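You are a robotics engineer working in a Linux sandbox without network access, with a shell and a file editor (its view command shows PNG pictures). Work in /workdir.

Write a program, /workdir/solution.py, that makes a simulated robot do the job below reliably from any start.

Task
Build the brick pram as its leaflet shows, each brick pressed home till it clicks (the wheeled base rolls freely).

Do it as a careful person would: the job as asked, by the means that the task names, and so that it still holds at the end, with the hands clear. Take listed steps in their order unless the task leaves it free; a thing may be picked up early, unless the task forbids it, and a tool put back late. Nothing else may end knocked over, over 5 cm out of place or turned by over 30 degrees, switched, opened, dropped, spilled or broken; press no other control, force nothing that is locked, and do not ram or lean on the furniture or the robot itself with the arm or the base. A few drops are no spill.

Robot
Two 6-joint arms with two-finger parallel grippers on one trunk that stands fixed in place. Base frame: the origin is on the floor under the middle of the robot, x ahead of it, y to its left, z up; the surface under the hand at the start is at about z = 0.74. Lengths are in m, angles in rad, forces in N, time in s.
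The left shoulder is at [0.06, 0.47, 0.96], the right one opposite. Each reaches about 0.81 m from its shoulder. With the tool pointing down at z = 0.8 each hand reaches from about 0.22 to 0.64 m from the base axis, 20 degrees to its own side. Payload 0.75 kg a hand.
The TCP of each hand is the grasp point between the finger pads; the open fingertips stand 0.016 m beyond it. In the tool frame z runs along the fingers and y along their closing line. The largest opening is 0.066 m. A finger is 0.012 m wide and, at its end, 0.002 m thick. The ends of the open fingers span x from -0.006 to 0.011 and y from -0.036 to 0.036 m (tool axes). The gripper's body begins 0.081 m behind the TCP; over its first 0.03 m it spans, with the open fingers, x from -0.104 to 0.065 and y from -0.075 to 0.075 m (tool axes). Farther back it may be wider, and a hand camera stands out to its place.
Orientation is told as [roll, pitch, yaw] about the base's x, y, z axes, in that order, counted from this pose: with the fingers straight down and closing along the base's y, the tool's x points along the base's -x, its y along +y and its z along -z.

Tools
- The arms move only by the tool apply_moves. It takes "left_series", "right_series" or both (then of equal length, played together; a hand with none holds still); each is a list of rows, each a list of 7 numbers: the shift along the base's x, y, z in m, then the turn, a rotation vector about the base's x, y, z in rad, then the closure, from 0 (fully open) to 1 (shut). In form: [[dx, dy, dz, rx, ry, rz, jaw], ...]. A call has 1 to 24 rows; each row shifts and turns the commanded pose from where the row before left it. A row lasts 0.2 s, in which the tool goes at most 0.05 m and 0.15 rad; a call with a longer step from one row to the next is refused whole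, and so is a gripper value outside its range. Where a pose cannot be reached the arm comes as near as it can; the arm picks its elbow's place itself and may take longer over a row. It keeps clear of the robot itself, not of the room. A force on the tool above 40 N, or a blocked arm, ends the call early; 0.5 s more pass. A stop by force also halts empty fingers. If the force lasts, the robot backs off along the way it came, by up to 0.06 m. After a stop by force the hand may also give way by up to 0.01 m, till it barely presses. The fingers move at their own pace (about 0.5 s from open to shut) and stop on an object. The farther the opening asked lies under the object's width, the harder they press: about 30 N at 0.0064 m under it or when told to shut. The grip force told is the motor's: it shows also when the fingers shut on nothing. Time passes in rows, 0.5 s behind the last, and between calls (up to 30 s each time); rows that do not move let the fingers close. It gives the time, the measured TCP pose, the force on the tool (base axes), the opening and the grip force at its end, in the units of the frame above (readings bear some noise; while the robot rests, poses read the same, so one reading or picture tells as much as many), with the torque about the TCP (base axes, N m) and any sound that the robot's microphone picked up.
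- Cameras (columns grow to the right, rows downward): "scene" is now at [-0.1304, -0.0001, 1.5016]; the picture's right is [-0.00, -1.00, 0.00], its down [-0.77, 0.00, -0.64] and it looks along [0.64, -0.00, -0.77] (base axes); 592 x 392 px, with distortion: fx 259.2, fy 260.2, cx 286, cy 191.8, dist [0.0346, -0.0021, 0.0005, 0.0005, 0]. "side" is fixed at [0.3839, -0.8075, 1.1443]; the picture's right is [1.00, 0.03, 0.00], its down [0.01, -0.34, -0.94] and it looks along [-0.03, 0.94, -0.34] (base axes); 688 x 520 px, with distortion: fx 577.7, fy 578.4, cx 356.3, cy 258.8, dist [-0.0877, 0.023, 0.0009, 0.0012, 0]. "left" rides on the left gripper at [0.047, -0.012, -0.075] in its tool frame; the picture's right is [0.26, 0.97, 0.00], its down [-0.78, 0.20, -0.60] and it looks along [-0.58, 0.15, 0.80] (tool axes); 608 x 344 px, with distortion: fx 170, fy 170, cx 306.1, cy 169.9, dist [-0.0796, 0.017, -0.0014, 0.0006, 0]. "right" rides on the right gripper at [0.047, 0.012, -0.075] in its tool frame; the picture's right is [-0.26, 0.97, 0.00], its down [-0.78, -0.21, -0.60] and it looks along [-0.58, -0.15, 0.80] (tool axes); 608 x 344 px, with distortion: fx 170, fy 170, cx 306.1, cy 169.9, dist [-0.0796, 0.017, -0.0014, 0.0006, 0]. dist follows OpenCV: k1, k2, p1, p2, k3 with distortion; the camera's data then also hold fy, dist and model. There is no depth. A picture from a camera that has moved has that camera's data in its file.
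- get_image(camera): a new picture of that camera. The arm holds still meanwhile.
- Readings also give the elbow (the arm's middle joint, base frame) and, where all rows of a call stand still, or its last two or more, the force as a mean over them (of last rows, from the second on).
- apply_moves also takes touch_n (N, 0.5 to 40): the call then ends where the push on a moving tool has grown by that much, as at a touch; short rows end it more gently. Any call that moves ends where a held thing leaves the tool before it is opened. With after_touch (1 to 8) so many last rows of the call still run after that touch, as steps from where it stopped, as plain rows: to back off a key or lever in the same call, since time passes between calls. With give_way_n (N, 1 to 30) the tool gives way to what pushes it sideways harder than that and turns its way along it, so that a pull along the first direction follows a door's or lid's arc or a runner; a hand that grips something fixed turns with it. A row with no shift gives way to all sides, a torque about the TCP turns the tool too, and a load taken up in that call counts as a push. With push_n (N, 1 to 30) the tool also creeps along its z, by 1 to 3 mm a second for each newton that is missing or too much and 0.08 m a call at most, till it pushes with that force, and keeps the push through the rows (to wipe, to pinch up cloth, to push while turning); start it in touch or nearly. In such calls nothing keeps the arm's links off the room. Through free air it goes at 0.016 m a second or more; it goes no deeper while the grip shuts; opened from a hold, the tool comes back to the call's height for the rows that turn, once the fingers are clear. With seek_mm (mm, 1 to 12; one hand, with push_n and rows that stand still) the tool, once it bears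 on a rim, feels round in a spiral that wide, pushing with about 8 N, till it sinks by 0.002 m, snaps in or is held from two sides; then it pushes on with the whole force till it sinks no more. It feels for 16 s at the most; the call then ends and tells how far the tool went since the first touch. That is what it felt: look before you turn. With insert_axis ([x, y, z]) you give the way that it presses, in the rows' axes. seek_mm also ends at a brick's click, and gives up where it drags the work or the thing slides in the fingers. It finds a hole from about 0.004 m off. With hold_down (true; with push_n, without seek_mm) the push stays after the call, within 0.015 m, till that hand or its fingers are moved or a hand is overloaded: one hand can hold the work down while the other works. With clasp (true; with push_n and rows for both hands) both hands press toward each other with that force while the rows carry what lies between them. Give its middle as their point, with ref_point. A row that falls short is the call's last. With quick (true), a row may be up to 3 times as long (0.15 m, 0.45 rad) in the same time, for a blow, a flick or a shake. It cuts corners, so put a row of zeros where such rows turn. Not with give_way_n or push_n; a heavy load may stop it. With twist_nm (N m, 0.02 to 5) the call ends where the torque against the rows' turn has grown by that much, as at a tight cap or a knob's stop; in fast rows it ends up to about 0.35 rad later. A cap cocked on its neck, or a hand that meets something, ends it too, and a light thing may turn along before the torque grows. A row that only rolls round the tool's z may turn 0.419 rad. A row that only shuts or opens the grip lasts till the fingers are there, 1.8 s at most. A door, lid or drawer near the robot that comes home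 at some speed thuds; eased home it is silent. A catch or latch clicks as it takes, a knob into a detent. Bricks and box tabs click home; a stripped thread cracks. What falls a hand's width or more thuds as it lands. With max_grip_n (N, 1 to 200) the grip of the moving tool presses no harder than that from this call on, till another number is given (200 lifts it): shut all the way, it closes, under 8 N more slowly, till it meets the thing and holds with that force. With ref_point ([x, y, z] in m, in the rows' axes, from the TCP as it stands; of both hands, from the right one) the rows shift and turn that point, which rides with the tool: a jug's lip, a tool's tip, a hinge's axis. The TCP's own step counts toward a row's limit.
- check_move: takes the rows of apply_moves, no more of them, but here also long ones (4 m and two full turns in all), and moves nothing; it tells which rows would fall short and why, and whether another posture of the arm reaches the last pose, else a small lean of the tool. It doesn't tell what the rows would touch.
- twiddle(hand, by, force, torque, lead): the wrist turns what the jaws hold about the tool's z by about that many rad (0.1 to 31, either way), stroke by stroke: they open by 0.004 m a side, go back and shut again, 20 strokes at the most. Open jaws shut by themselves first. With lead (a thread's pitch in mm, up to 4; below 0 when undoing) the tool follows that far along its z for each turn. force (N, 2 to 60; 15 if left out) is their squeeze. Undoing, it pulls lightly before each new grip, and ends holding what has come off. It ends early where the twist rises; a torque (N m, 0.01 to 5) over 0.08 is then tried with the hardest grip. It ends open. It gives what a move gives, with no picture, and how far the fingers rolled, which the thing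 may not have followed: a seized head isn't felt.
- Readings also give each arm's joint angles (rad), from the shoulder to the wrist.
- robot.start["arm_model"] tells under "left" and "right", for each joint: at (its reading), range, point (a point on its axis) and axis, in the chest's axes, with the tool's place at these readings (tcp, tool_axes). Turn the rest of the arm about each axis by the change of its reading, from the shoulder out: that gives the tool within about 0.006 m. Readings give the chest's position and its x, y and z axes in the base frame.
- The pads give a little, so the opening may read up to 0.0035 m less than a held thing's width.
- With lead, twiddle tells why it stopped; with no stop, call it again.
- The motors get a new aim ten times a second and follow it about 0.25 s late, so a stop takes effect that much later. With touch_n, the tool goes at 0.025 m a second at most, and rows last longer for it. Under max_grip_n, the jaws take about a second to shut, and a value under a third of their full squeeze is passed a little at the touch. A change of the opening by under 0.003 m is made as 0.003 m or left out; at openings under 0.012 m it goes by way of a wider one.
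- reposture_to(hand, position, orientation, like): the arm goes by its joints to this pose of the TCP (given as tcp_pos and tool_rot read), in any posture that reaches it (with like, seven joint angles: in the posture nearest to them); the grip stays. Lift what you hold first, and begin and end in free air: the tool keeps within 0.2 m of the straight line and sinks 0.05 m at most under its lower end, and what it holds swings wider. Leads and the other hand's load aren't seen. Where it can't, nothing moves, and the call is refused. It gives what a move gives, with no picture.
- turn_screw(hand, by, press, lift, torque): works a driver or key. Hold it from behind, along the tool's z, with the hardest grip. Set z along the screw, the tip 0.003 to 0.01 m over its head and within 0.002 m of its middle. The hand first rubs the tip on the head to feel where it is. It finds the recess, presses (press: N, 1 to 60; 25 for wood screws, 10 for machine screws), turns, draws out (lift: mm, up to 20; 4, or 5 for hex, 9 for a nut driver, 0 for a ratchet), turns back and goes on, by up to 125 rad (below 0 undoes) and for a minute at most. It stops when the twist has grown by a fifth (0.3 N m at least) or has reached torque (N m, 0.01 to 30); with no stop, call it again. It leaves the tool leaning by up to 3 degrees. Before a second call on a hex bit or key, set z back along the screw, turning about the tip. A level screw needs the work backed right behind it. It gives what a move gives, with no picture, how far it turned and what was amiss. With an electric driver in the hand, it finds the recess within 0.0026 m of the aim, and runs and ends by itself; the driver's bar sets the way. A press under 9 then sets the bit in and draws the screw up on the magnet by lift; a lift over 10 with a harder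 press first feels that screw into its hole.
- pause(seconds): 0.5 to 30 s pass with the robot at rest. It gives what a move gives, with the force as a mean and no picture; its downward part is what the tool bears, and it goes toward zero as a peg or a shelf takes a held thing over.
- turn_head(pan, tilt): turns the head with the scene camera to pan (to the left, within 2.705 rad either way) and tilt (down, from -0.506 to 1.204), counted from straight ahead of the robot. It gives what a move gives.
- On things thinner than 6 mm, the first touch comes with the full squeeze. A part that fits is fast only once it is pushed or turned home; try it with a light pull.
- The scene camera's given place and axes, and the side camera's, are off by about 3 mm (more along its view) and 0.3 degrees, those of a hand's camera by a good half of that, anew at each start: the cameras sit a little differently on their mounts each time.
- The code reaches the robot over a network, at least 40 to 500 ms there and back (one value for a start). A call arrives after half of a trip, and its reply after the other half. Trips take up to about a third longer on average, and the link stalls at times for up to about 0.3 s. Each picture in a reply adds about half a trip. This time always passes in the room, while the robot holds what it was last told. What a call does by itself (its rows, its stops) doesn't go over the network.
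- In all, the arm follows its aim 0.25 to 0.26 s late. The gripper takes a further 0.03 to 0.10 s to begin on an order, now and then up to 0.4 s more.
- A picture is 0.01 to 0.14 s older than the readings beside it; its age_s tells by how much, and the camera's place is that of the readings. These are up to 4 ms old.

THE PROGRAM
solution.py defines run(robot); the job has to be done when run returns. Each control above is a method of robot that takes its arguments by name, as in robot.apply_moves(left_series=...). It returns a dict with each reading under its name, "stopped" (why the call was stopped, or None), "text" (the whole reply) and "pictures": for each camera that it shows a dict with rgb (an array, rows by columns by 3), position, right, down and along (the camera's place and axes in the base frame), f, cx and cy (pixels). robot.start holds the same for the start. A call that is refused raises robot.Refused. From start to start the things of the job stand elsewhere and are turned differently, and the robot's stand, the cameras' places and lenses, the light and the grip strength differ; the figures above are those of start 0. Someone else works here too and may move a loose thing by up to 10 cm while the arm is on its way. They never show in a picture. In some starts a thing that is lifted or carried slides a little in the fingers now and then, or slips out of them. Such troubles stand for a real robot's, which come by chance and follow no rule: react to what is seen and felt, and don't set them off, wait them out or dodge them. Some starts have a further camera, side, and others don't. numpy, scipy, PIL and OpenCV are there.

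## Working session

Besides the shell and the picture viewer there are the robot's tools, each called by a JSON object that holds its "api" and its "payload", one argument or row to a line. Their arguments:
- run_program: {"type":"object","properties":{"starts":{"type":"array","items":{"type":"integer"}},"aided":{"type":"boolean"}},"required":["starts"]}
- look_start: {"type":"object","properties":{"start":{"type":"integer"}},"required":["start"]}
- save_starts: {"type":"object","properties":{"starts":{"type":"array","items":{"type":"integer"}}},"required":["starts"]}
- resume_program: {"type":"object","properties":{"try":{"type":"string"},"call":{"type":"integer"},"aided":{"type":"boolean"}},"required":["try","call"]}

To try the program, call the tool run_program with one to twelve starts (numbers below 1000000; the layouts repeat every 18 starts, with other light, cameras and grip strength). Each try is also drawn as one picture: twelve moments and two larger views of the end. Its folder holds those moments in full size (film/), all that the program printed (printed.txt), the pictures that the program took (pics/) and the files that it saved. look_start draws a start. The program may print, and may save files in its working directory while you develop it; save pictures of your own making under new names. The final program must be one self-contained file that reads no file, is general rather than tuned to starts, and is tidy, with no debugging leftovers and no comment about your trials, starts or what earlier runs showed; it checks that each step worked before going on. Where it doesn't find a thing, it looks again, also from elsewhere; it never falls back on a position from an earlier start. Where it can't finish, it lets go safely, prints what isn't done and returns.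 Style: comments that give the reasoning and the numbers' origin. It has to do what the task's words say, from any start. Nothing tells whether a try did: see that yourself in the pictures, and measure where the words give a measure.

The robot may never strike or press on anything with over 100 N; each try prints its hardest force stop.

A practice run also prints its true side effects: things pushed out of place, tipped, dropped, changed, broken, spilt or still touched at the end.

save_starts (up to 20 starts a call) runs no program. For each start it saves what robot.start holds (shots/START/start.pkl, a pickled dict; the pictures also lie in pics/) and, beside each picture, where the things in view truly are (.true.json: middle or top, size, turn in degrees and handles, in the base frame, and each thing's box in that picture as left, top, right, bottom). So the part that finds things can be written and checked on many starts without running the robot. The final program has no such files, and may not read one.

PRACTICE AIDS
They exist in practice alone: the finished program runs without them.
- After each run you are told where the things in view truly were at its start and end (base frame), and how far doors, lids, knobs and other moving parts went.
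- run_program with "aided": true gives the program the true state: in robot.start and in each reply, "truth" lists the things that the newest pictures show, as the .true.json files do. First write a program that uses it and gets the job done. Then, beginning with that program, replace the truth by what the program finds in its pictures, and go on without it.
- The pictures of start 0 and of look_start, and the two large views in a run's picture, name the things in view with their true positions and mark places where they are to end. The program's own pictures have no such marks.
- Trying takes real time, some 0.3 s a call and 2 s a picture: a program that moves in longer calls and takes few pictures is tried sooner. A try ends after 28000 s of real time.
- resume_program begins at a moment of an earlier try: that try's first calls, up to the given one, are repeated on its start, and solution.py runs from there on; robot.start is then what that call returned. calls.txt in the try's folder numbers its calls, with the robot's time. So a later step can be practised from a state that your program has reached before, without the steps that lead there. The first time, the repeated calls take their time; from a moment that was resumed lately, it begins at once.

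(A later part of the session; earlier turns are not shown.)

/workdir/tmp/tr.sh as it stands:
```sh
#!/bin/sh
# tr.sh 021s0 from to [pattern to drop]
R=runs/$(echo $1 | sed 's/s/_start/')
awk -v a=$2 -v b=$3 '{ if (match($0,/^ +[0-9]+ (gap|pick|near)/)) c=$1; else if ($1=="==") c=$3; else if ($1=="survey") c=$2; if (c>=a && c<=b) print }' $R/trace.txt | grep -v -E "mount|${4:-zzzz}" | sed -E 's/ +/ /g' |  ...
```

```bash
cd /workdir; cat src/g_plan.py src/i_main.py
```

```text
# ---------------------------------------------------------------------------------------------
# Grips and plans
# ---------------------------------------------------------------------------------------------

# tool: the tool's pose in the thing's frame.  entry: how far the fingertips reach under its top.
Grip = namedtuple("Grip", "tool width opening entry tilt")
Plan = namedtuple("Plan", "cost hand item grip goal slot")

# The hand leans about its closing line, with its camera on the high side.  That brings the wrist
# nearer to the shoulder and lets the camera look down on the studs.
TILTS = np.array([20, 28, 12, 35, 3, -8]) * DEG
# At these the camera, which looks across the fingers at 35 degrees, also sees a brick's side.
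FLAT_TILTS = np.array([12, 3, -8, -18, -26]) * DEG
LONGEST_STRETCH = 0.583     # shoulder to wrist; the arm is straight at 0.606
PRAM_MARGIN = 0.07          # from the board's front edge to the pram's middle
PRAM_NEAREST = 0.375        # then a hand that leans back from its hood clears the robot's platform
WHEEL_MARGIN = 0.011        # no work is done on a pram with a wheel nearer to an edge than this


def make_grip(middle, closing, up, tilt, width, top, lowest):
    """The grip whose pads are on the vertical through middle, with the fingertips' low corner
    at the height lowest.  All in the thing's frame; heights run along up."""
    outward = np.cross(closing, -up)
    R = np.array([outward, closing, -up]).T @ turn(Y * tilt)
    corner = TIP_HALF_WIDTH * abs(np.sin(tilt))
    tip = middle + up * (lowest + corner - middle @ up)
    tip += outward * min(top - lowest, 10 * MM) / 2 * np.tan(tilt)
    return Grip(pose(R, tip - R @ TIP), width, min(FULL_OPENING, width + 12 * MM), top - lowest,
                tilt)


def slot_grips(slot):
    """The grips with which a brick can go into its slot."""
    kind, closing = slot.kind, slot.pose[:3, :3].T @ slot.closing
    # Pads that close along y let the pram tip about them, so they stay inside its axles.
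    x = slot.pose[0, 3]
    inward = (np.clip(x, -26 * MM, 26 * MM) - x) * slot.closing[1]
    # A pad that stood out beyond a thin brick's side would catch on the neighbour there.
    middle = np.array([inward, 2.5 * MM * slot.berth[1], 0]) @ slot.pose[:3, :3]
    # The fingertips must end above the studs beneath, or at least above the bricks beneath.
    lowest = 1.8 * MM if kind.height == PLATE else STUD_HEIGHT + 2.5 * MM
    grips = [make_grip(middle, side * closing, Z, tilt, 2 * np.abs(closing) @ half_size(kind),
                       kind.height, lowest)
             for side in (1, -1) for tilt in (FLAT_TILTS if slot.slim else TILTS)]
    # Fingers that leant toward the neighbour would come down on its ends.
    return [grip for grip in grips if not slot.abuts or (slot.pose @ grip.tool)[0, 2] > 0]


def seesaw_presses(slot):
    """One finger stands on the handle and the other 2 mm over the hood, as the brick goes home.
    The pram tips only till the hood meets that finger, and as the axle is near the handle, that
    gets four fifths of the push.  A second hand on the hood would keep the pram from rolling,
    and a push of 1 N along it pries the handle off."""
    handle = slot.pose[:3, 3] + Z * (slot.kind.height + STUD_HEIGHT)
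    hood = HOOD_STUD + Z * 2 * MM
    middle, closing = (handle + hood) / 2, unit(handle - hood)
    up, opening = np.cross(closing, Y), np.linalg.norm(handle - hood) - TIP_THICKNESS
    return [make_grip(middle, side * closing, up, tilt, 0, middle @ up, middle @ up)
            ._replace(width=opening, opening=opening) for side in (1, -1) for tilt in FLAT_TILTS]


def top_presses(slot):
    """The ways to set the fingertips on a brick in its slot, in the pram's frame.  The low corner
    of the shut fingers bears, toward the pram's middle: between the studs, or on the rim of a
    round brick's stud."""
    if slot.tips_pram:
        return seesaw_presses(slot)
    top, inward, presses = slot.pose[2, 3] + slot.kind.height, 2 * MM, []
    if slot.overhangs:
        top, inward = top + STUD_HEIGHT, (STUD_RADIUS + STUD_BORE) / 2
    for side, tilt in itertools.product((1, -1), FLAT_TILTS if slot.overhangs else TILTS):
        closing = side * slot.closing
        middle = slot.pose[:3, 3] + np.cross(Z, closing) * TIP_HALF_WIDTH * np.sign(tilt)
        middle[0] -= np.sign(slot.pose[0, 3]) * inward
        presses.append(make_grip(middle, closing, Z, tilt, 0, top, top))
    return presses


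def resting_axis(kind, T):
    """Which way is up in the frame of a brick that lies at T."""
    up = T[2, :3]
    if kind.form == "round" and abs(up[2]) < 0.7:
        return unit(up * (1, 1, 0))
    return np.sign(up) * (np.abs(up) == np.abs(up).max())


def loose_grips(kind, T, tilts):
    """The grips on the middle of a brick, however it lies."""
    half, up = half_size(kind), resting_axis(kind, T)
    middle, reach = Z * half[2], np.abs(up) @ half
    axes = [(axis, 2 * axis @ half) for axis in ((Y,) if kind.form == "slope" else (X, Y))]
    if kind.form == "round":
        axes = [(same[:3, 0], 2 * ROUND_RADIUS) for same in symmetries(kind)[:6]]
        if not up[2]:
            axes, reach = [(np.cross(up, Z), 2 * ROUND_RADIUS)], ROUND_RADIUS
    lowest = middle @ up + max(-4.5 * MM, 1.8 * MM - reach)
    return [make_grip(middle, side * axis, up, tilt, width, middle @ up + reach, lowest)
            for axis, width in axes if abs(axis @ up) < 0.1 for side in (1, -1) for tilt in tilts]


def pram_grips(built):
    """The grips across the highest part that is as wide as the pram.  The fingers are lined up
    over the side walls, which they have to get past."""
    tops = [(slot.pose[2, 3] + BRICK, slot.pose[0, 3]) for slot in built
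            if slot.kind.across == 2 and slot.kind.along == 4]
    top, x = max(tops + [(0, 0)], key=lambda at: (round(at[0] / MM), -abs(at[1])))
    walls = [slot.pose[2, 3] + BRICK for slot in built if slot.kind == BLUE_1X4]
    return [make_grip(X * np.clip(x, -26 * MM, 26 * MM), side * Y, Z, tilt * DEG,
                      2 * half_size(BASE)[1], max(walls + [top]), top - 10 * MM)
            for side in (1, -1) for tilt in (20, 10, 30, 0, 36, 42)]


def meets_platform(points):
    return ((points[:, 0] < REACH_NEAR) & (points[:, 2] < PLATFORM_Z)).any()


class Planner:
    def __init__(self, table, hands):
        self.table, self.hands = table, hands
        self.failures = []      # (hand, kind, grip) of plans that did not work out

    def is_clear(self, grip, T, ignore=None, margin=3 * MM):
        """Whether the open gripper gets down to a thing at T without touching anything else."""
        points = apply(T @ grip.tool, gripper_points(grip.opening))
        points = np.vstack([points + Z * height for height in (0, 12 * MM)])
        if points[:, 2].min() < TABLE_Z or meets_platform(points):
            return False
        things = [(item.shape, item.pose) for item in self.table.items if item is not ignore]
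        if ignore is not self.table.pram:
            things.append((self.table.pram, self.table.pram_pose))
        for shape, at in things:
            near = points[(np.linalg.norm(points - at[:3, 3], axis=1) < 0.11)
                          & (points[:, 2] < apply(at, shape.corners())[:, 2].max() + 0.01)]
            if len(near) and shape.distance(apply(inverse(at), near)).min() < margin:
                return False
        return True

    def is_free(self, shape, T, ignore, margin):
        """Whether the shape can stand at T, on the board and apart from everything else."""
        corners = apply(T, shape.corners())
        outline = cv2.convexHull(np.float32(corners[:, :2]))[:, 0]
        if min(self.table.inside_board(corner) for corner in outline) < 12 * MM:
            return False
        others = [apply(item.pose, item.shape.corners())
                  for item in self.table.items if item is not ignore]
        if ignore is not self.table.pram:
            others.append(apply(self.table.pram_pose, self.table.pram.corners()))
        for other in others:
            theirs = cv2.convexHull(np.float32(other[:, :2]))[:, 0]
            for polygon, points in ((outline, theirs), (theirs, outline)):
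                if any(cv2.pointPolygonTest(polygon, point.tolist(), True) > -margin
                       for point in points):
                    return False
        return True

    def _cost(self, hand, kind, grip, start, goal):
        """Lower is better; None if the arm is too short."""
        stretches = [hand.stretch(moved(T @ grip.tool, Z * 0.015)) for T in (start, goal)]
        if max(stretches) > LONGEST_STRETCH:
            return None
        repeats = sum(1 + 2 * np.allclose(grip.tool, old.tool, atol=0.01)
                      for who, what, old in self.failures if who is hand and what == kind)
        return (5 * max(0, stretches[0] - 0.55) + 10 * max(0, stretches[1] - 0.54)
                + 0.4 * abs(abs(grip.tilt) - TILTS[0]) + 0.2 * (grip.tilt < 0) + 0.05 * repeats
                + 0.3 * np.linalg.norm(goal[:3, 3] - start[:3, 3])
                + 0.005 * (3 - np.trace(start[:3, :3].T @ goal[:3, :3])))

    @staticmethod
    def _has_room(hand, T):
        """Whether the hand can be at T and above it and be corrected there: with roll to spare,
        and with the wrist bent, as a straight one cannot turn the hand sideways."""
        solutions = [hand.kinematics.solve(hand.as_read(moved(T, Z * z))) for z in (0, 0.05)]
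        return all(angles is not None and abs(angles[5]) < 2.75 and angles[4] > 0.25
                   for angles in solutions)

    @staticmethod
    def _can_press(plan):
        """A hard push is commanded 3 cm deep, and the robot cuts short a command that would meet
        its platform.  The pram may roll 15 mm toward that meanwhile."""
        T = plan.hand.as_read(moved(plan.goal @ plan.grip.tool, (-0.015, 0, -0.03)))
        return not meets_platform(apply(T, gripper_points(plan.grip.opening)))

    def _first_sound(self, plans, start=None):
        """The cheapest of the plans that passes the slower checks.  start: the thing's pose, if
        it is not the item's."""
        for plan in sorted((plan for plan in plans if plan.cost is not None),
                           key=lambda plan: plan.cost):
            at = plan.item.pose if start is None else start
            if (self.is_clear(plan.grip, at, plan.item)
                    and (self._can_press(plan) if plan.slot
                         else self.is_clear(plan.grip, plan.goal, plan.item))
                    and all(self._has_room(plan.hand, T @ plan.grip.tool)
                            for T in (at, plan.goal))):
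                return plan
        return None

    def direct(self, slots, items, start=None, pram_pose=None):
        """A plan to take one of the upright items straight to one of the slots.  start and
        pram_pose stand in for the poses that the item and the pram have now."""
        plans, pram_pose = [], self.table.pram_pose if pram_pose is None else pram_pose
        for slot, item in itertools.product(slots, items):
            at = item.pose if start is None else start
            for hand, grip, same in itertools.product(self.hands, slot_grips(slot),
                                                      symmetries(slot.kind)):
                grip = grip._replace(tool=same @ grip.tool)
                goal = pram_pose @ slot.pose @ inverse(same)
                plans.append(Plan(self._cost(hand, item.kind, grip, at, goal), hand, item, grip,
                                  goal, slot))
        return self._first_sound(plans, start)

    def free_spots(self, item, near):
        """The free places on the board for an item, the nearest first."""
        (x0, y0), (x1, y1) = self.table.board.min(0), self.table.board.max(0)
        spots = [np.array([x, y, BOARD_Z]) for x in np.arange(x0 + 0.045, x1 - 0.04, 0.04)
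                 for y in np.arange(y0 + 0.045, y1 - 0.04, 0.04)]
        spots.sort(key=lambda spot: np.linalg.norm(spot - near[:3, 3]))
        return (spot for spot in spots if self.is_free(item.shape, pose(p=spot), item, 0.025))

    @staticmethod
    def set_on(item, R, spot):
        """The pose of an item that is turned by R, with its middle over a spot that it touches."""
        T = pose(R, spot - R[:, 2] * item.kind.height / 2)
        return moved(T, Z * (spot[2] - apply(T, item.shape.corners())[:, 2].min()))

    def shift(self, item, helps):
        """A plan to put a brick that is hemmed in, turned badly or out of reach elsewhere, at a
        pose that helps."""
        grips = loose_grips(item.kind, item.pose, TILTS)
        level = turn(np.cross(item.pose[:3, :3] @ resting_axis(item.kind, item.pose), Z))
        for spot in self.free_spots(item, item.pose):
            plans = []
            for yaw in np.arange(-135, 181, 45) * DEG:
                goal = self.set_on(item, turn(Z * yaw) @ level @ item.pose[:3, :3], spot)
                if self.is_free(item.shape, goal, item, 0.02) and helps(goal):
                    plans += [Plan(self._cost(hand, item.kind, grip, item.pose, goal), hand, item,
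                                   grip, goal, None) for hand in self.hands for grip in grips]
            plan = self._first_sound(plans)
            if plan:
                return plan
        return None

    def stand_up(self, item, start):
        """A plan to give a fallen brick a quarter turn toward upright: the hand takes it leaning
        one way and puts it down leaning the other way.  The gripper's body allows 40 degrees each
        way; the brick drops the rest by itself."""
        grips = [grip for grip in loose_grips(item.kind, start, np.array([40, -40]) * DEG)
                 if (start[:3, :3] @ turn(grip.tool[:3, 1] * -2 * grip.tilt))[2, 2]
                 > start[2, 2] + 0.5 and self.is_clear(grip, start, item)]
        for spot in itertools.islice(self.free_spots(item, start), 12 if grips else 0):
            plans = []
            for grip, hand, yaw in itertools.product(grips, self.hands, range(-150, 181, 30)):
                R = turn(Z * yaw * DEG) @ start[:3, :3] @ turn(grip.tool[:3, 1] * -2 * grip.tilt)
                goal = self.set_on(item, R, spot)
                if self.is_free(item.shape, goal, item, 0.02):
                    plans.append(Plan(self._cost(hand, item.kind, grip, start, goal), hand, item,
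                                      grip, goal, None))
            plan = self._first_sound(plans, start)
            if plan:
                return plan
        return None

    def pram_move(self, gain, helps=None):
        """A plan to bring the pram to where both arms reach it best, or else to the best pose
        that helps.  None if it stands safely and would not come nearer by gain."""
        table = self.table

        def farthest(T):
            return max(np.linalg.norm((T[:3, 3] - hand.kinematics.points[SHOULDER])[:2])
                       for hand in self.hands)

        front = max(table.board[:, 0].min() + PRAM_MARGIN, PRAM_NEAREST)
        goals = sorted((pose(p=(front + x, y, BOARD_Z + DECK_HEIGHT))
                        for x in np.arange(0, 0.16, 0.015) for y in np.arange(-0.15, 0.16, 0.015)),
                       key=farthest)
        T = table.pram_pose
        safe = table.wheel_margin() > 2 * WHEEL_MARGIN and T[0, 0] > np.cos(20 * DEG)
        for goal in goals:
            if safe and farthest(T) < farthest(goal) + gain:
                return None
            if self.is_free(table.pram, goal, table.pram, 0.03) and (not helps or helps(goal)):
                plan = self._first_sound(
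                    [Plan(self._cost(hand, BASE, grip, T, goal), hand, table.pram, grip, goal, None)
                     for hand in self.hands for grip in pram_grips(table.built)], T)
                if plan:
                    return plan
        return None

    def review(self, slot):
        """A plan to press from above on the brick in a slot."""
        T = self.table.pram_pose
        return self._first_sound([Plan(self._cost(hand, BASE, grip, T, T), hand, self.table.pram,
                                       grip, T, slot)
                                  for hand in self.hands for grip in top_presses(slot)], T)

    def next_plan(self):
        """What to do next, or None if the next brick isn't seen or can't be had."""
        table = self.table
        if table.doubtful and table.rider is None:
            return self.review(table.doubtful) or self.pram_move(0.01) or self.pram_move(-0.03)
        slots = next(filter(None, ([slot for slot in line if slot not in table.built]
                                   for line in LEAFLET)))
        items = [item for item in table.items if item.kind == slots[0].kind]
        if table.doubtful:
            slots = [table.doubtful]
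            items = [Item(slots[0].kind, table.pram_pose @ table.rider, True, riding=True)]
        upright = [item for item in items if item.upright()]

        def within_easy_reach(pram_pose):
            plan = self.direct(slots, upright, pram_pose=pram_pose)
            return plan and plan.hand.stretch(plan.goal @ plan.grip.tool) < LONGEST_STRETCH - 0.01

        # Once it carries bricks, the pram is moved only if it has got well out of place or if
        # that brings a slot within reach.
        plan = None if table.doubtful else self.pram_move(0.07 if table.built else 0.02)
        plan = plan or self.direct(slots, upright)
        if upright and not table.doubtful:
            plan = plan or self.pram_move(0.02, within_easy_reach)
        for item in items:
            if item.upright():
                plan = plan or self.shift(item, lambda T: self.direct(slots, [item], T))
            else:
                plan = plan or self.stand_up(item, item.pose) \
                    or self.shift(item, lambda T: self.stand_up(item, T))
        if items:
            plan = plan or self.pram_move(-0.05, within_easy_reach) or self.pram_move(0.01)
        return plan

# ---------------------------------------------------------------------------------------------
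# The whole job
# ---------------------------------------------------------------------------------------------

MOST_PLANS = 20         # without getting on by a brick


class Builder:
    def __init__(self, robot):
        self.robot = robot
        self.hands = [Hand(robot, "left"), Hand(robot, "right")]
        self.table = Table()
        self.planner = Planner(self.table, self.hands)

    def park(self):
        for hand in self.hands:
            if not hand.parked:
                hand.park()

    def survey(self):
        self.park()
        self.table.survey(View(self.robot.get_image(camera="scene")["pictures"]["scene"]))

    def search(self):
        """Looks for the next brick from over the board, and gives a plan for it.  If it is not
        there, its own slot on the pram is looked at next."""
        table = self.table
        table.phantoms = []
        for hand in self.hands:
            for ahead in (0.08, 0.23):
                place = (min(table.board[:, 0].min() + ahead, 0.52),
                         hand.kinematics.points[SHOULDER, 1] / 2, CLEAR_Z + 0.03)
                hand.travel(pose(TOOL_DOWN, place))
                table.search(hand.look())
            hand.park()
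            plan = self.planner.next_plan()
            if plan:
                return plan
        table.doubtful, table.rider = table.missing()[0], None
        raise Setback("the brick is not in view or out of reach")

    def carry_out(self, plan):
        if plan.slot and plan.item is self.table.pram:
            return Review(self.table, plan).run()
        pickup = Pickup(self.table, plan)
        pickup.run()
        if plan.slot:
            return Fitting(self.table, plan).run()
        put_down(plan.hand, plan.grip, plan.goal)
        if pickup.is_pram:
            self.table.pram_pose = plan.goal
        else:
            pickup.item.inspected, self.table.doubtful = False, None

    def put_back(self, plan):
        """Takes a held brick up over the pram and back to the board."""
        hand, table, item = plan.hand, self.table, plan.item
        hand.ease()
        hand.rise(max(apply(table.pram_pose, table.pram.corners())[:, 2].max() + 0.04
                      - hand.tool[2, 3], 0.025))
        goal = item.pose
        if item.riding:
            spot = next(self.planner.free_spots(item, goal), goal[:3, 3])
            goal = self.planner.set_on(item, levelled(goal)[:3, :3], spot)
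        put_down(hand, plan.grip, goal)
        table.doubtful = None

    def tidy_up(self, plan):
        """After a setback: sets down what is held and takes the hand away."""
        hand = plan.hand
        try:
            if hand.held is not None and hand.width > plan.grip.width - 4 * MM:
                if not hand.docked and plan.item is not self.table.pram:
                    return self.put_back(plan)
                lower(hand, plan.grip)
        except Setback as setback:
            print(f"It could not be put back: {setback}.")
        let_go(hand, max(hand.width, plan.grip.opening))

    def work(self):
        """Makes one plan and carries it out."""
        self.survey()
        plan = self.planner.next_plan() or self.search()
        try:
            self.carry_out(plan)
        except Setback as setback:
            kind = BASE if plan.item is self.table.pram else plan.item.kind
            self.planner.failures.append((plan.hand, kind, plan.grip))
            self.tidy_up(plan)
            if isinstance(setback, Misfit) and not self.table.doubtful:
                self.table.doubt_last()
            raise

    def run(self):
        self.robot.turn_head(pan=0.0, tilt=0.98)    # the middle of the table, from the head
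        most, plans = 0, 0
        while self.table.missing() and plans < MOST_PLANS:
            slot = self.table.missing()[0]
            try:
                self.work()
            except Setback as setback:
                print(f"Setback at the {slot}: {setback}.")
            plans = 0 if len(self.table.built) > most else plans + 1
            most = max(most, len(self.table.built))
        try:
            self.park()
        except Setback as setback:
            print(f"The hands could not be parked: {setback}.")
        missing = self.table.missing()
        print("Not fitted: " + ", ".join(map(str, missing)) if missing else "The pram is built.")


def run(robot):
    Builder(robot).run()
```

```bash
cd /workdir; cat tmp/ed.py; cat tmp/tid.py; cat tmp/trev.py; cat tmp/tstate.py; cat mkdev.sh build.sh; ls tmp | head -150 | tr '\n' ' '
```

```text
def sub(f,a,b,cnt=1):
    f=f if '/' in f else [x for x in __import__('glob').glob('/workdir/src/%s_*'%f)][0]
    s=open(f).read(); assert a in s,(f,a[:60]); open(f,'w').write(s.replace(a,b,cnt))
def between(f,a,b,new):
    f=f if '/' in f else [x for x in __import__('glob').glob('/workdir/src/%s_*'%f)][0]
    s=open(f).read(); i=s.index(a); j=s.index(b,i+1) if b else len(s); open(f,'w').write(s[:i]+new+s[j:])
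"""cache of first looks at loose bricks -> tmp/ids.pkl ; evaluate identify on them"""
import sys,re,os; sys.path.insert(0,'/workdir/tmp')
from ov import *
ALL=[s for l in LEAFLET for s in l]
def build():
    out=[]
    for run in sorted(glob.glob('runs/038_start*')+glob.glob('runs/04[1-9]_start*')+glob.glob('runs/036_start*')):
        LOG=pickle.load(open(run+'/log.pkl','rb'))[0]; by={}
        for k,e in LOG:
            if k=='loc' and e['key'] not in('fingers','pram') and not e['screens'] and abs(e['sigma'][0]-0.006)<1e-6: by.setdefault(e['call'],[]).append(e)
        for c,es in by.items():
            if len(es)<2 or es[0]['width']<0.06: continue
            g=es[-1]; 
            if len(es)==9 and abs(np.linalg.norm(es[0]['guess'][:3,3]-es[8]['guess'][:3,3])-0.0339)<1e-3: g=es[4]
            out.append((run,c,g))
    pickle.dump(out,open('tmp/ids.pkl','wb'))
def cases(pat):
    for run,c,g in pickle.load(open('tmp/ids.pkl','rb')):
        if not re.search(pat,g['key']): continue
        v=viewof(run,g); col=v.board_colour()
        if col is None: continue
        v.sort_colours(col); kind=KINDS[g['key']]
        built=[s for s in ALL if any(n==s.kind.name and np.allclose(P,s.pose) for n,P in g['built'])]
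        item=Item(kind,g['guess']); level=BOARD_Z if item.middle()[2]-kind.height/2>0.745 else TABLE_Z
        yield run,c,v,item,[s.kind for s in ALL if s not in built and s.kind.colour==kind.colour],level,g['sigma'][3]
def show(v,item,fit):
    if not fit: return 'None'
    k,T,_=fit; return '%s up%4.1f d%3.0f s%.2f'%(k.name[-5:],T[2,2],np.linalg.norm((apply(T,Z*k.height/2)-item.middle())[:2])*1e3,support(v,SHAPES[k],T).mean())
if __name__=='__main__':
    if sys.argv[1]=='build': build()
    else:
        o=[run[5:8]+run[14:]+' %d '%c+show(v,item,identify(v,item,kinds,level,slant)) for run,c,v,item,kinds,level,slant in cases(sys.argv[1])]
        for i in range(0,len(o),3): print(' | '.join(x.ljust(40) for x in o[i:i+3]))
"""offline: evidence for a brick in its slot, at Review pictures (positives) and for the next slots (negatives)"""
import sys; sys.path.insert(0,'/workdir/tmp')
import re,glob
from ov import *
ALL=[s for l in LEAFLET for s in l]
def cases(pat):
  for run in sorted(glob.glob(pat)):
    LOG=pickle.load(open(run+'/log.pkl','rb'))[0]; t=open(run+'/trace.txt').read()
    for b in t.split('== call ')[1:]:
        m=re.match(r'.*wheeled base -> \[(.*?)\]',b)
        if not m: continue
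        p=np.array(m[1].split(),float)*MM; slot=[s for s in ALL if np.allclose(s.pose[:3,3],p,atol=2e-4)][0]
        for call,res in re.findall(r'(\d+) find_brick (.*)',b):
            es=[e for k,e in LOG if k=='loc' and e['call']==int(call) and e['key']!='fingers']
            e=[x for x in es if x['screens']][0]
            v=viewof(run,e); c=v.board_colour()
            if c is None: c=pickle.load(open(sorted(glob.glob(run+'/state_*'))[-1],'rb'))['hands'][e['cam']=='right']['board_colour']
            v.sort_colours(c)
            built=[s for s in ALL if any(n==s.kind.name and np.allclose(P,s.pose) for n,P in e['built'])]
            yield run,int(call),v,e['screens'][0][1],built,slot,res
def evidence(view,P,built,slot):
    kind=slot.kind; seat=P@slot.pose; pram=pram_shape(built)
    view.screens=[(pram,P,0)]
    try:
        brick=locate(view,SHAPES[kind],moved(seat,Z*2*MM),tolerance(0.5,0.5,2.5,1,1,1)); sup=support(view,SHAPES[kind],brick).mean()
    except Setback: return 'lost'
    view.screens=[]
    shapes=pram_shape(built,(kind,inverse(P)@brick)),pram
    a,b=((support(view,s,P)-0.6).sum() for s in shapes)
    o=Outline(view,SHAPES[kind],brick); 
    mask=view.silhouette(SHAPES[kind],brick)*(1-view.blind); mask=cv2.erode(mask,np.ones((3,3)))
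    fill=(view.colours[kind.colour]*mask).sum()/max(mask.sum(),1)
    return 'z %5.1f sup %.2f d %6.1f fill %.2f n %d'%(offset(seat,brick)[2]*1e3,sup,a-b,fill,mask.sum())
if __name__=='__main__':
  for run,call,v,P,built,slot,res in cases(sys.argv[1]):
    if not re.search(sys.argv[2],slot.kind.name): continue
    nxt=[s for s in ALL if s not in built+[slot]][:1]
    print(run[5:8]+run[-2:],call,slot.kind.name[:12],'z=',res.split()[2] if res!='None' else res,'|',evidence(v,P,built,slot),'| NEG',*[s.kind.name[:10]+' '+evidence(v,P,built+[slot],s) for s in nxt],flush=True)
"""load(run,call) -> table,hands,planner as they were after that survey"""
import sys; sys.path.insert(0,'/workdir/tmp')
from tplan import *
from ov import loadpic
def load(run,call):
    S=pickle.load(open(f'{run}/state_{call}.pkl','rb')); s=int(run.split('start')[1])%18
    r=R(); r.start=pickle.load(open(f'shots/{s}/start.pkl','rb')); H=[Hand(r,h) for h in('left','right')]
    t=Table()
    for i,j in S['built']: t.fill(LEAFLET[i][j])
    for i,j in S['doubt']: t.doubtful=LEAFLET[i][j]
    t.pram_pose=S['pram_pose']
    for h,d in zip(H,S['hands']): h.__dict__.update(d)
    t.survey(View(loadpic(run,call,'scene')))
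    return t,H,Planner(t,H)
# solution.py = pram.py + logging, self-contained
cd /workdir; sh build.sh
python3 - "$@" <<'P'
import re,sys
d=open('tmp/dev.py').read()
d=d[:d.index('def hover(')]
d=d.replace("sys.path.insert(0,'/workdir'); sys.path.insert(0,'/workdir/tmp')\n","").replace("import numpy as np, pram\nfrom pram import *\n","class _G:\n    def __getattr__(s,n): return globals()[n]\n    def __setattr__(s,n,v): globals()[n]=v\npram=_G()\n")
d=d.replace("def run(robot,","def devrun(robot,").replace("import tsurvey;","sys.path.insert(0,'/workdir/tmp'); import tsurvey;")
args=sys.argv[1] if len(sys.argv)>1 else "max_setbacks=12"
open('solution.py','w').write(open('pram.py').read()+"\n\n"+d+"\ndef run(robot): devrun(robot,%s)\n"%args)
P
cd /workdir; cat src/[a-z]_*.py | python -c "import sys; print(sys.stdin.read().rstrip())" > pram.py
__pycache__ a.png an.py an2.py arm.py att.py b.png bias.py cal.py cands.pkl col.py dev.py e1.py e2.py e3.py ed.py expop.py fing.py fing2.py geo.py handle.py ids.pkl kin.py lag.py lf.py mount.pkl o1.txt o2.txt ov.py p1.txt p2.txt rect.py refit.py sheet.py show.py slip.py sum.py t.sh t1.py t2.py t3.py tanchor.py tanchor2.py tb.py tband.py tband2.py tclick.py th2.py th3.py thover.py tid.py tlean.py tnoise.py tplan.py tprobe.py tr.sh trev.py tround.py ts2.py tslide.py tslip.py tstate.py tstep.py tsurvey.py vh.py vis.py vs.py vsurvey.py wrap_normal.py x.py 
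```

```bash
cd /workdir; cat tmp/dev.py 2>/dev/null || cat src/dev.py 2>/dev/null || ls src; cat tmp/sum.py; cat tmp/t.sh; cat tmp/slip.py
```

```text
"""dev wrapper: logging around pram.py"""
import sys,pickle,time,traceback,builtins
sys.path.insert(0,'/workdir'); sys.path.insert(0,'/workdir/tmp')
import numpy as np, pram
from pram import *
np.set_printoptions(precision=2,suppress=True,linewidth=220)
LOG=[]; TR=None; CNT=dict(move=0,pic=0,calls=0); STATE={}
def tr(*a): builtins.print(*a,file=TR,flush=True)
def f6(d): return ' '.join('%6.2f'%x for x in np.r_[d[:3]*1e3,d[3:]/DEG])
class Rob:
    def __init__(s,r): s.r=r; s.start=r.start; s.Refused=r.Refused
    def __getattr__(s,n):
        f=getattr(s.r,n)
        def g(**k):
            r=f(**k); CNT['calls']+=1
            if n=='get_image':
                if r.get('heard') or r['text']!='taken': tr('     !!PIC',CNT['calls'],r['text'][:100])
                CNT['pic']+=1; STATE['pic']=r['pictures'][k['camera']]; STATE['truth']=r.get('truth'); STATE['cam']=k['camera']
            else:
                CNT['move']+=1
                ex=[l for l in r['text'].split('\n') if l.strip() and not l.startswith(('left_','right_','chest','head','clock','stops so far','left joints','right joints'))]
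                if ex: tr('     !!',CNT['calls'],n,ex)
            STATE['clock']=r.get('clock',STATE.get('clock'))
            return r
        return g
def wrap(cls,name,pre=None,post=None):
    f=getattr(cls,name)
    def g(*a,**k):
        if pre: pre(*a,**k)
        r=f(*a,**k)
        if post: post(r,*a,**k)
        return r
    setattr(cls,name,g)
def keyof(shape):
    for k,v in SHAPES.items():
        if v is shape: return k.name
    return 'pram' if shape.patches else 'fingers'
_loc=pram.locate
def locate(view,shape,guess,sigma,*a,**k):
    T=_loc(view,shape,guess,sigma,*a,**k)
    STATE['sup_'+('pram' if keyof(shape)=='pram' else 'brick')]=sup=support(view,shape,T).mean() if shape.patches else 0
    LOG.append(('loc',dict(sup=sup,call=CNT['calls'],cam=STATE['cam'],key=keyof(shape),built=[(x.kind.name,x.pose) for x in STATE['B'].table.built],guess=guess,sigma=sigma,T=T,vpose=view.pose,screens=[(keyof(a),b,c) for a,b,c in view.screens],width=STATE.get('w'),tool=STATE.get('tool'))))
    return T
pram.locate=locate
def prelook(h): STATE['w']=h.width; STATE['tool']=h.tool
def postlook(v,h): LOG.append(('look',dict(call=CNT['calls'],side=h.side,angles=h.angles,aim=h.aim,read=h.read_pose,lean=h.lean,bias=h.bias,mount=h.mount,width=h.width,truth=STATE['truth'])))
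wrap(Hand,'look',prelook,postlook)
wrap(Hand,'register',post=lambda r,h,seen,exp,level=True,axes=0:LOG.append(('reg',dict(call=CNT['calls'],side=h.side,angles=h.angles,aim=h.aim,read=h.read_pose,lean=h.lean,bias=h.bias,level=level,T=r,phase=STATE.get('phase')))))
wrap(Hand,'_calibrate',post=lambda r,h,v:tr('   mount',h.side,f6(h.mount_errors[-1])))
def ptrim(h,miss,resp,tol): STATE['q']=h.angles
_step=Arm.step
def step(h,c):
    q=h.angles; _step(h,c); LOG.append(('step',dict(call=CNT['calls'],side=h.side,want=c,got=h.angles-q,learnt=h.learnt.copy(),J=h.jacobian))); tr('       step',' '.join('%5.1f/%5.1f'%(a*1e3,b*1e3) if a else '     .     ' for a,b in zip(c,h.angles-q)))
Arm.step=step
wrap(Hand,'sink',pre=lambda h,g,c,d,sw=0:tr('       sink %.1f swing %.1f'%(d*1e3,sw*1e3)))
wrap(Arm,'push',post=lambda r,h,s,f,*a,**k:tr('       push',f,'read %.1f'%h.force,'drift %.1f %.1f %.1f'%tuple((h.read_pose[:3,3]-s[:3,3])*1e3)))
wrap(Arm,'urge',post=lambda r,h,j,a:tr('       urge',j,'%.1f'%(a*1e3)))
def psight(r,p,height,again=True):
    if again: tr('    %d pick'%CNT['calls'],f6(offset(p.goal(),p.hand.tool@p.tips)),' lean %.1f %.1f'%tuple(rotvec(p.hand.lean)[:2]/DEG),'sup %.2f'%STATE['sup_pram' if keyof(p.shape)=='pram' else 'sup_brick'])
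wrap(Approach,'sight',post=psight)
wrap(Approach,'come_near',post=lambda r,p:tr('    %d near'%CNT['calls'],'entry %.1f'%(p.grip.entry*1e3),'level',p.level,' lean',rotvec(p.hand.lean)/DEG,'bias',p.hand.bias*1e3))
def truthline():
    T=STATE['truth'] or []; b=[t for t in T if 'base' in t['name']]
    return ' T '+' '.join('%d/%d'%(round(t['foot_top_z'][0]*1e3),t['tilt']) for t in T if 'base' in t['name'] or ('yellow' in t['name'] or 'black' in t['name']) and t['centre'][2]>0.81) if any('yellow' in t['name'] and t['centre'][2]>0.81 for t in T) else ''
def plook(r,f,*a,**k): LOG.append(('gap',dict(call=CNT['calls'],slot=(f.slot.kind.name,f.slot.pose),square=f.square,gap=f.gap(),clicks=f.hand.clicks,load=f.hand.effort,side=f.hand.side))); tr('    %d gap '%CNT['calls'],f6(f.gap()),'load %4.1f'%f.hand.effort,' held',f6(offset(inverse(f.grip.tool),f.hand.held)),' tip %.1f %.1f'%tuple(rotvec(f.pram_pose[:3,:3])[:2]/DEG),truthline(),'sup %.2f %.2f'%(STATE['sup_brick'],STATE['sup_pram']))
wrap(Fitting,'look',post=plook); wrap(Fitting,'come_near',post=plook)
for _n in ('line_up','slide','lift','press'): wrap(Fitting,_n,post=lambda r,f,*a,_n=_n,**k:tr('   ',_n,'->',r))
wrap(Fitting,'touch',post=lambda r,f:r or tr('    touch -> False'))
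wrap(Review,'find_brick',post=lambda r,f:tr('   %d find_brick'%CNT['calls'],None if r is None else f6(offset(np.eye(4),r))))
wrap(Fitting,'run',pre=lambda f:STATE.update(phase='fit')); wrap(Pickup,'run',pre=lambda f:STATE.update(phase='pick'))
def pplan(B,plan):
    T=plan.goal@plan.grip.tool
    tr('== call %d real %.0fs: %s %s -> %s tilt %d camside %s stretch %d'%(CNT['calls'],time.time()-STATE['t0'],plan.hand.side,getattr(plan.item,'kind',BASE).name,plan.slot and plan.slot.pose[:3,3]*1e3,round(plan.grip.tilt/DEG),T[:2,0].round(1),plan.hand.stretch(T)*1e3))
wrap(Builder,'carry_out',pre=pplan)
def psurvey(r,B):
    t=B.table; pickle.dump((LOG,),open('log.pkl','wb'))
    pickle.dump(dict(v=2,built=[[(i,j) for i,l in enumerate(LEAFLET) for j,x in enumerate(l) if x is b][0] for b in t.built],pram_pose=t.pram_pose,doubt=[(i,j) for i,l in enumerate(LEAFLET) for j,x in enumerate(l) if x is t.doubtful],hands=[{k:getattr(h,k) for k in('lean','bias','aim','mount','mount_errors','learnt','closure','board_colour')} for h in B.hands]),open('state_%d.pkl'%CNT['calls'],'wb'))
    if STATE['truth']:
        import tsurvey; tr('  survey',CNT['calls'],tsurvey.check(t,STATE['truth']))
    else: tr('  survey',CNT['calls'],len(t.items),'/',len(t.missing()),t.pram_pose[:2,3]*1e3)
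wrap(Builder,'survey',post=psurvey)
def run(robot,stop_after=99,max_setbacks=None,resume=None,tilts=None,doubt=None):
    global TR
    TR=open('trace.txt','w'); STATE['t0']=time.time(); STATE['truth']=None
    if max_setbacks: pram.MOST_PLANS=max_setbacks
    def pr(*a):
        tr('>>',*a)
        if not str(a[0]).startswith('Fitted'): builtins.print(CNT['calls'],*a)
    pram.print=pr
    B=STATE['B']=Builder(Rob(robot))
    if tilts:
        rnd=np.random.default_rng(int(abs(robot.start['left_tcp_pos'][0])*1e4))
        def retilt(p):
            t=list(pram.TILTS); x=rnd.choice(tilts)*DEG; t.sort(key=lambda a:abs(a-x)); pram.TILTS[:]=t
        wrap(Planner,'next_plan',pre=retilt)
    if resume=='auto':
        import glob; resume=None; c=robot.start.get('clock',0); best=0.8
        for f in glob.glob('/workdir/runs/*/state_*.pkl') if c>1 else []:
            n=int(f.split('_')[-1][:-4]); R=f.rsplit('/',1)[0]
            try: l=[l for l in open(R+'/calls.txt') if l.split()[0]==str(n)][0]
            except Exception: continue
            if abs(float(l.split()[1])-c)<best: best=abs(float(l.split()[1])-c); resume=f
        builtins.print('resume',resume and resume[13:])
    if resume:
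        S=pickle.load(open(resume,'rb')); CNT['calls']=int(resume.split('_')[-1][:-4])
        old=lambda i,j:(i,j) if S.get('v') else {(0,0):(1,0),(1,0):(2,0),(1,1):(0,0)}.get((i,j),(i+1,j))
        S['built']=[old(*x) for x in S['built']]; S['doubt']=[old(*x) for x in S.get('doubt',[])]
        for i,j in S['built']: B.table.fill(LEAFLET[i][j])
        B.table.pram_pose=S['pram_pose']
        for i,j in doubt or S.get('doubt',[]): B.table.doubtful=LEAFLET[i][j]
        for h,d in zip(B.hands,S['hands']): h.__dict__.update(d)
    class Done(Exception): pass
    def chk(b):
        if len(b.table.built)>=stop_after: raise Done
    wrap(Builder,'survey',pre=chk)
    try: B.run()
    except Done: pass
    except Exception: tr(traceback.format_exc()); builtins.print(traceback.format_exc()[-250:])
    finally:
        pickle.dump((LOG,),open('log.pkl','wb')); builtins.print('built',len(B.table.built),CNT,'%.0fs'%(time.time()-STATE['t0']))

def hover(robot):
    """hover over every item and keep what inspect would get"""
    global TR
    TR=open('trace.txt','w'); STATE['t0']=time.time(); STATE['truth']=None
    B=STATE['B']=Builder(Rob(robot)); B.robot.turn_head(pan=0.0,tilt=0.98); B.survey(); out=[]; truth0=STATE['truth']; scene=STATE['pic']
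    t=B.table; rnd=np.random.default_rng(int(abs(robot.start['left_tcp_pos'][0])*1e4))
    for item in list(t.items):
        slots=[s for s in t.missing() if s.kind==item.kind]
        keep=t.pram_pose; plan=None
        P=[Plan(B.planner._cost(h,item.kind,g._replace(tool=same@g.tool),item.pose,item.pose),h,item,g._replace(tool=same@g.tool),item.pose,slots[0]) for h in B.hands for g in slot_grips(slots[0]) for same in symmetries(item.kind)]
        P=[p._replace(cost=p.cost+rnd.random()*0.12) for p in P if p.cost is not None]
        plan=B.planner._first_sound(P)
        if plan is None: builtins.print('no plan',item.kind.name); continue
        pk=Pickup(t,plan); h=plan.hand
        near=pk.goal(pk.grip.entry+0.03)@inverse(pk.tips)
        try:
            if not h.parked: h.rise(0.04)
            h.travel(moved(near,Z*0.03),near); v=h.look()
        except Setback as e: builtins.print(e); continue
        out.append(dict(pic=STATE['pic'],vpose=v.pose,tool=h.tool,width=h.width,board_colour=h.board_colour,kind=item.kind.name,pose=item.pose,board=t.board,level=pk.level,truth=STATE['truth'],truth0=truth0,tilt=plan.grip.tilt,side=h.side))
    pickle.dump((scene,out),open('hover.pkl','wb'))
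import re,glob,sys
for f in sorted(glob.glob('runs/%s_start*/trace.txt'%sys.argv[1])):
    t=open(f).read(); out=[]
    for b in t.split('== call ')[1:]:
        m=re.match(r'(\d+) real \S+ (\w)\w+ (.*?) -> (None|\[.*?\])',b)
        name=m[3].replace('wheeled base','PRAM' if m[4]=='None' else 'rev').replace('yellow ','y').replace('blue ','b').replace('white ','w').replace('red ','r').replace('pink 2x2 plate','pink').replace('black 1x4 plate','blk')
        if m[4]=='None' and name!='PRAM': name+='~'
        n=b.count('line_up ->')
        out.append('%s%s%s%s%s'%('%s:'%m[1] if len(sys.argv)>2 or n>3 or 'Setback' in b or 'pop' in b else '',name,'(%d)'%n if n>1 else '','P'*b.count('pop'),'!' if 'Setback' in b else ''))
    print(f[14:].split('/')[0],' '.join(out),'|',t.strip().split('\n')[-1][:40])
#!/bin/sh
# compact trace: t.sh 024s0 from to [drop]
sh tmp/tr.sh $1 $2 $3 "${4:-step}" | sed -E 's/held.*tip/tip/; s/ sup.*//; s/drift//'
import re,glob,sys
for f in sorted(glob.glob('runs/%s_start*/trace.txt'%sys.argv[1])):
    head=None; rows=[]; L=open(f).read().split('\n'); out=[]
    for i,l in enumerate(L):
        if l.startswith('=='):
            if rows and '2x4' in head or rows and 'slope' in head: out.append((head,rows))
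            head=l; rows=[]; last=None
        m=re.match(r'\s+(\d+) gap\s+(\S+)\s+(\S+)\s+(\S+).*held\s+(\S+)\s+(\S+)\s+(\S+)',l)
        if m:
            p=re.match(r'\s+push (\S+) read (\S+) drift \S+ \S+ (\S+)',L[i-1])
            if p and last: rows.append('%2.0f/%2.0f:%4.1f,%4.1f,%4.1f%s'%(float(p[1]),float(p[2]),float(p[3]),float(m[4]),float(m[7])-last,'*' if 'click' in L[i-2] else ' '))
            else: last=float(m[7])
    for h,r in out:
        if sys.argv[2] in h: print(f[14:16],re.sub(r'.*s: (\w).*? (\w+) \w+ -> \[\s*(\S+)\s+\S+\s+(\S+?)\s*\] tilt (\S+).*',r'\1 \2 \3 \4 t\5',h),' '.join(r))
```

```bash
cd /workdir; python3 tmp/slip.py 041 '-32' | cut -c1-210; python3 tmp/slip.py 041 ' 0\. ' | cut -c1-210 | head -20
```

```text
36 r blue -32. 0. t12 12/17:-0.1, 2.3, 0.1  18/21:-0.5, 2.2, 0.2  23/23:-2.7,-0.1,-0.0  29/32:-3.4,-0.4, 0.2  34/38:-3.7,-0.4, 0.4*
36 r red -32. 19.2 t20 12/15:-0.6, 2.3, 0.1  18/19:-1.2, 1.7, 0.0  23/25:-3.4,-0.3, 0.0  29/32:-3.5,-0.4, 0.0  34/35:-3.9,-0.8,-0.0*
36 l red -32. 38.4 t20 12/17:-0.8, 2.3, 0.0  18/22:-3.4, 0.0, 0.1  23/27:-4.0,-0.4, 0.3*
36 r red -32. 57.6 t20 12/13:-0.6, 2.3, 0.0  18/19:-0.9, 2.2, 0.2  23/26:-3.6,-0.5, 0.3  29/29:-3.9,-0.6, 0.4*
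39 r blue -32. 0. t12 12/15:-1.5, 2.5, 0.0  18/21:-1.9, 2.0, 0.0  23/22:-3.3, 0.2,-0.2  29/30:-4.0,-0.3,-0.1  34/34:-4.3,-0.6, 0.1 
39 r red -32. 19.2 t20 12/20:-0.2, 3.1,-0.0  18/24:-0.5, 3.1,-0.0  23/28:-0.5, 3.1,-0.0  29/30:-0.5, 3.1, 0.1  12/13:-0.0, 2.9,-0.0  18/18:-0.1, 2.7,-0.0  23/21:-1.9, 0.9,-0.0  29/29:-3.8,-0.3, 0.1  34/33:-4.1,
39 l red -32. 38.4 t20 12/14:-1.2, 1.7, 0.1  18/19:-1.7, 0.8, 0.1  23/23:-3.7,-0.9, 0.3  29/28:-4.2,-1.2, 0.4*
39 r red -32. 57.6 t20 12/15:-0.3, 1.9, 0.0  18/19:-0.6, 1.4,-0.0  23/20:-3.1,-0.8, 0.1  29/35:-3.6,-1.1, 0.1*
40 r blue -32. 0. t12 12/12:-0.9, 2.6, 0.2  18/18:-1.2, 2.3, 0.2  23/23:-1.6, 1.9, 0.1  29/24:-3.5,-0.4,-0.0  34/36:-3.9,-0.4, 0.3 
40 l red -32. 19.2 t20 12/14:-0.7, 1.7, 0.0  18/19:-2.9,-0.3, 0.1  23/26:-2.9,-0.4, 0.0  29/31:-3.0,-0.4, 0.1  34/38:-3.5,-0.6, 0.0 
40 r red -32. 38.4 t20 12/16:-1.2,-0.1,-0.0  18/22:-2.6,-1.6, 0.0  23/25:-2.9,-1.9, 0.1  29/30:-3.4,-2.0, 0.6  34/35:-4.7,-2.3, 1.3*
40 r red -32. 57.6 t20 12/16:-0.5, 1.9, 0.0  18/19:-0.3, 1.7, 0.0  23/27:-3.0,-0.9, 0.0  29/29:-3.7,-1.5, 0.1*
43 r blue -32. 0. t12 12/17:-0.0, 3.9, 0.0  18/20:-0.1, 3.9, 0.0  23/24:-0.2, 3.8, 0.1  29/34:-0.7, 3.4, 0.3  12/14:-0.5, 2.4,-0.0  18/19:-0.7, 2.1,-0.0  23/25:-2.7,-0.2,-0.2  29/30:-3.2,-0.7,-0.2  34/34:-3.5,-
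43 l red -32. 19.2 t20 12/14:-0.3, 2.1, 0.1  18/18:-0.8, 1.5, 0.1  23/25:-2.9,-0.6,-0.1  29/26:-3.3,-0.6, 0.2  34/35:-4.0,-1.1, 0.3*
43 r red -32. 38.4 t20 12/13:-0.8, 3.2,-0.0  18/17:-1.1, 2.8,-0.0  23/23:-3.7, 0.3, 0.0  29/30:-3.9, 0.2, 0.1*
43 r red -32. 57.6 t20 12/14:-0.6, 2.5,-0.1  18/21:-1.0, 2.1,-0.0  23/25:-3.6,-0.2, 0.1*
45 l blue -32. 0. t28 12/16:-0.7, 2.0, 0.1  18/20:-0.9, 1.8, 0.1  23/23:-2.9, 0.3, 0.3  29/28:-4.2,-0.5, 0.8*
45 r red -32. 19.2 t28 12/16:-1.1, 2.4,-0.1  18/21:-1.5, 2.0,-0.0  23/24:-3.4, 0.1, 0.0  29/31:-4.2,-0.7, 0.2  34/39:-4.9,-0.7, 0.8 
45 l red -32. 38.4 t20 12/16:-1.1, 3.8, 0.1  18/19:-3.6, 1.3, 0.2  23/26:-4.5, 0.8, 0.6*
45 r red -32. 57.6 t20 12/14:-0.7, 2.3, 0.1  18/19:-3.4,-0.6, 0.1*
49 l blue -32. 0. t35 12/13:-0.9, 1.9, 0.1  18/20:-1.2, 1.5, 0.1  23/24:-2.9,-0.2, 0.2  29/27:-3.7,-0.6, 0.3  34/32:-4.3,-1.1, 0.6  40/40:-4.8,-1.0, 0.7*
49 r red -32. 19.2 t20 12/16:-1.3, 1.8,-0.1  18/22:-1.6, 1.5,-0.1  23/22:-3.0, 0.2, 0.0  29/28:-4.2,-0.9, 0.1  34/33:-5.0,-1.1, 0.8 
49 l red -32. 38.4 t28 12/16:-0.8, 0.6, 0.0  18/24:-3.3,-1.0,-0.0  23/26:-3.3,-1.2, 0.1  29/34:-3.6,-1.6, 0.2 
49 r red -32. 57.6 t20 12/15:-0.7, 1.6,-0.1  18/20:-2.7,-0.1, 0.0  23/20:-3.2,-0.8,-0.1  29/29:-3.6,-0.9, 0.0  34/34:-4.4,-1.3, 0.4*
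51 r blue -32. 0. t12 12/16:-0.8, 2.6,-0.0  18/20:-1.0, 2.3,-0.1  23/25:-3.3,-0.1,-0.2  29/33:-3.6,-0.2, 0.0  34/35:-4.1,-0.4, 0.5*
51 r red -32. 19.2 t20 12/17:-1.1, 1.2,-0.1  18/21:-1.3, 0.9,-0.1  23/23:-2.2, 0.0,-0.1  29/31:-3.8,-1.5,-0.1  34/35:-3.9,-1.6,-0.1 
51 l red -32. 38.4 t20 12/18:-0.8, 0.8, 0.1  18/18:-2.6,-0.3, 0.1  23/23:-3.4,-1.4, 0.2  29/32:-4.4,-1.9, 0.7*
51 r red -32. 57.6 t20 12/15:-1.6, 1.1, 0.0  18/20:-1.8, 1.0, 0.1  23/30:-4.8,-2.0, 0.1*
```

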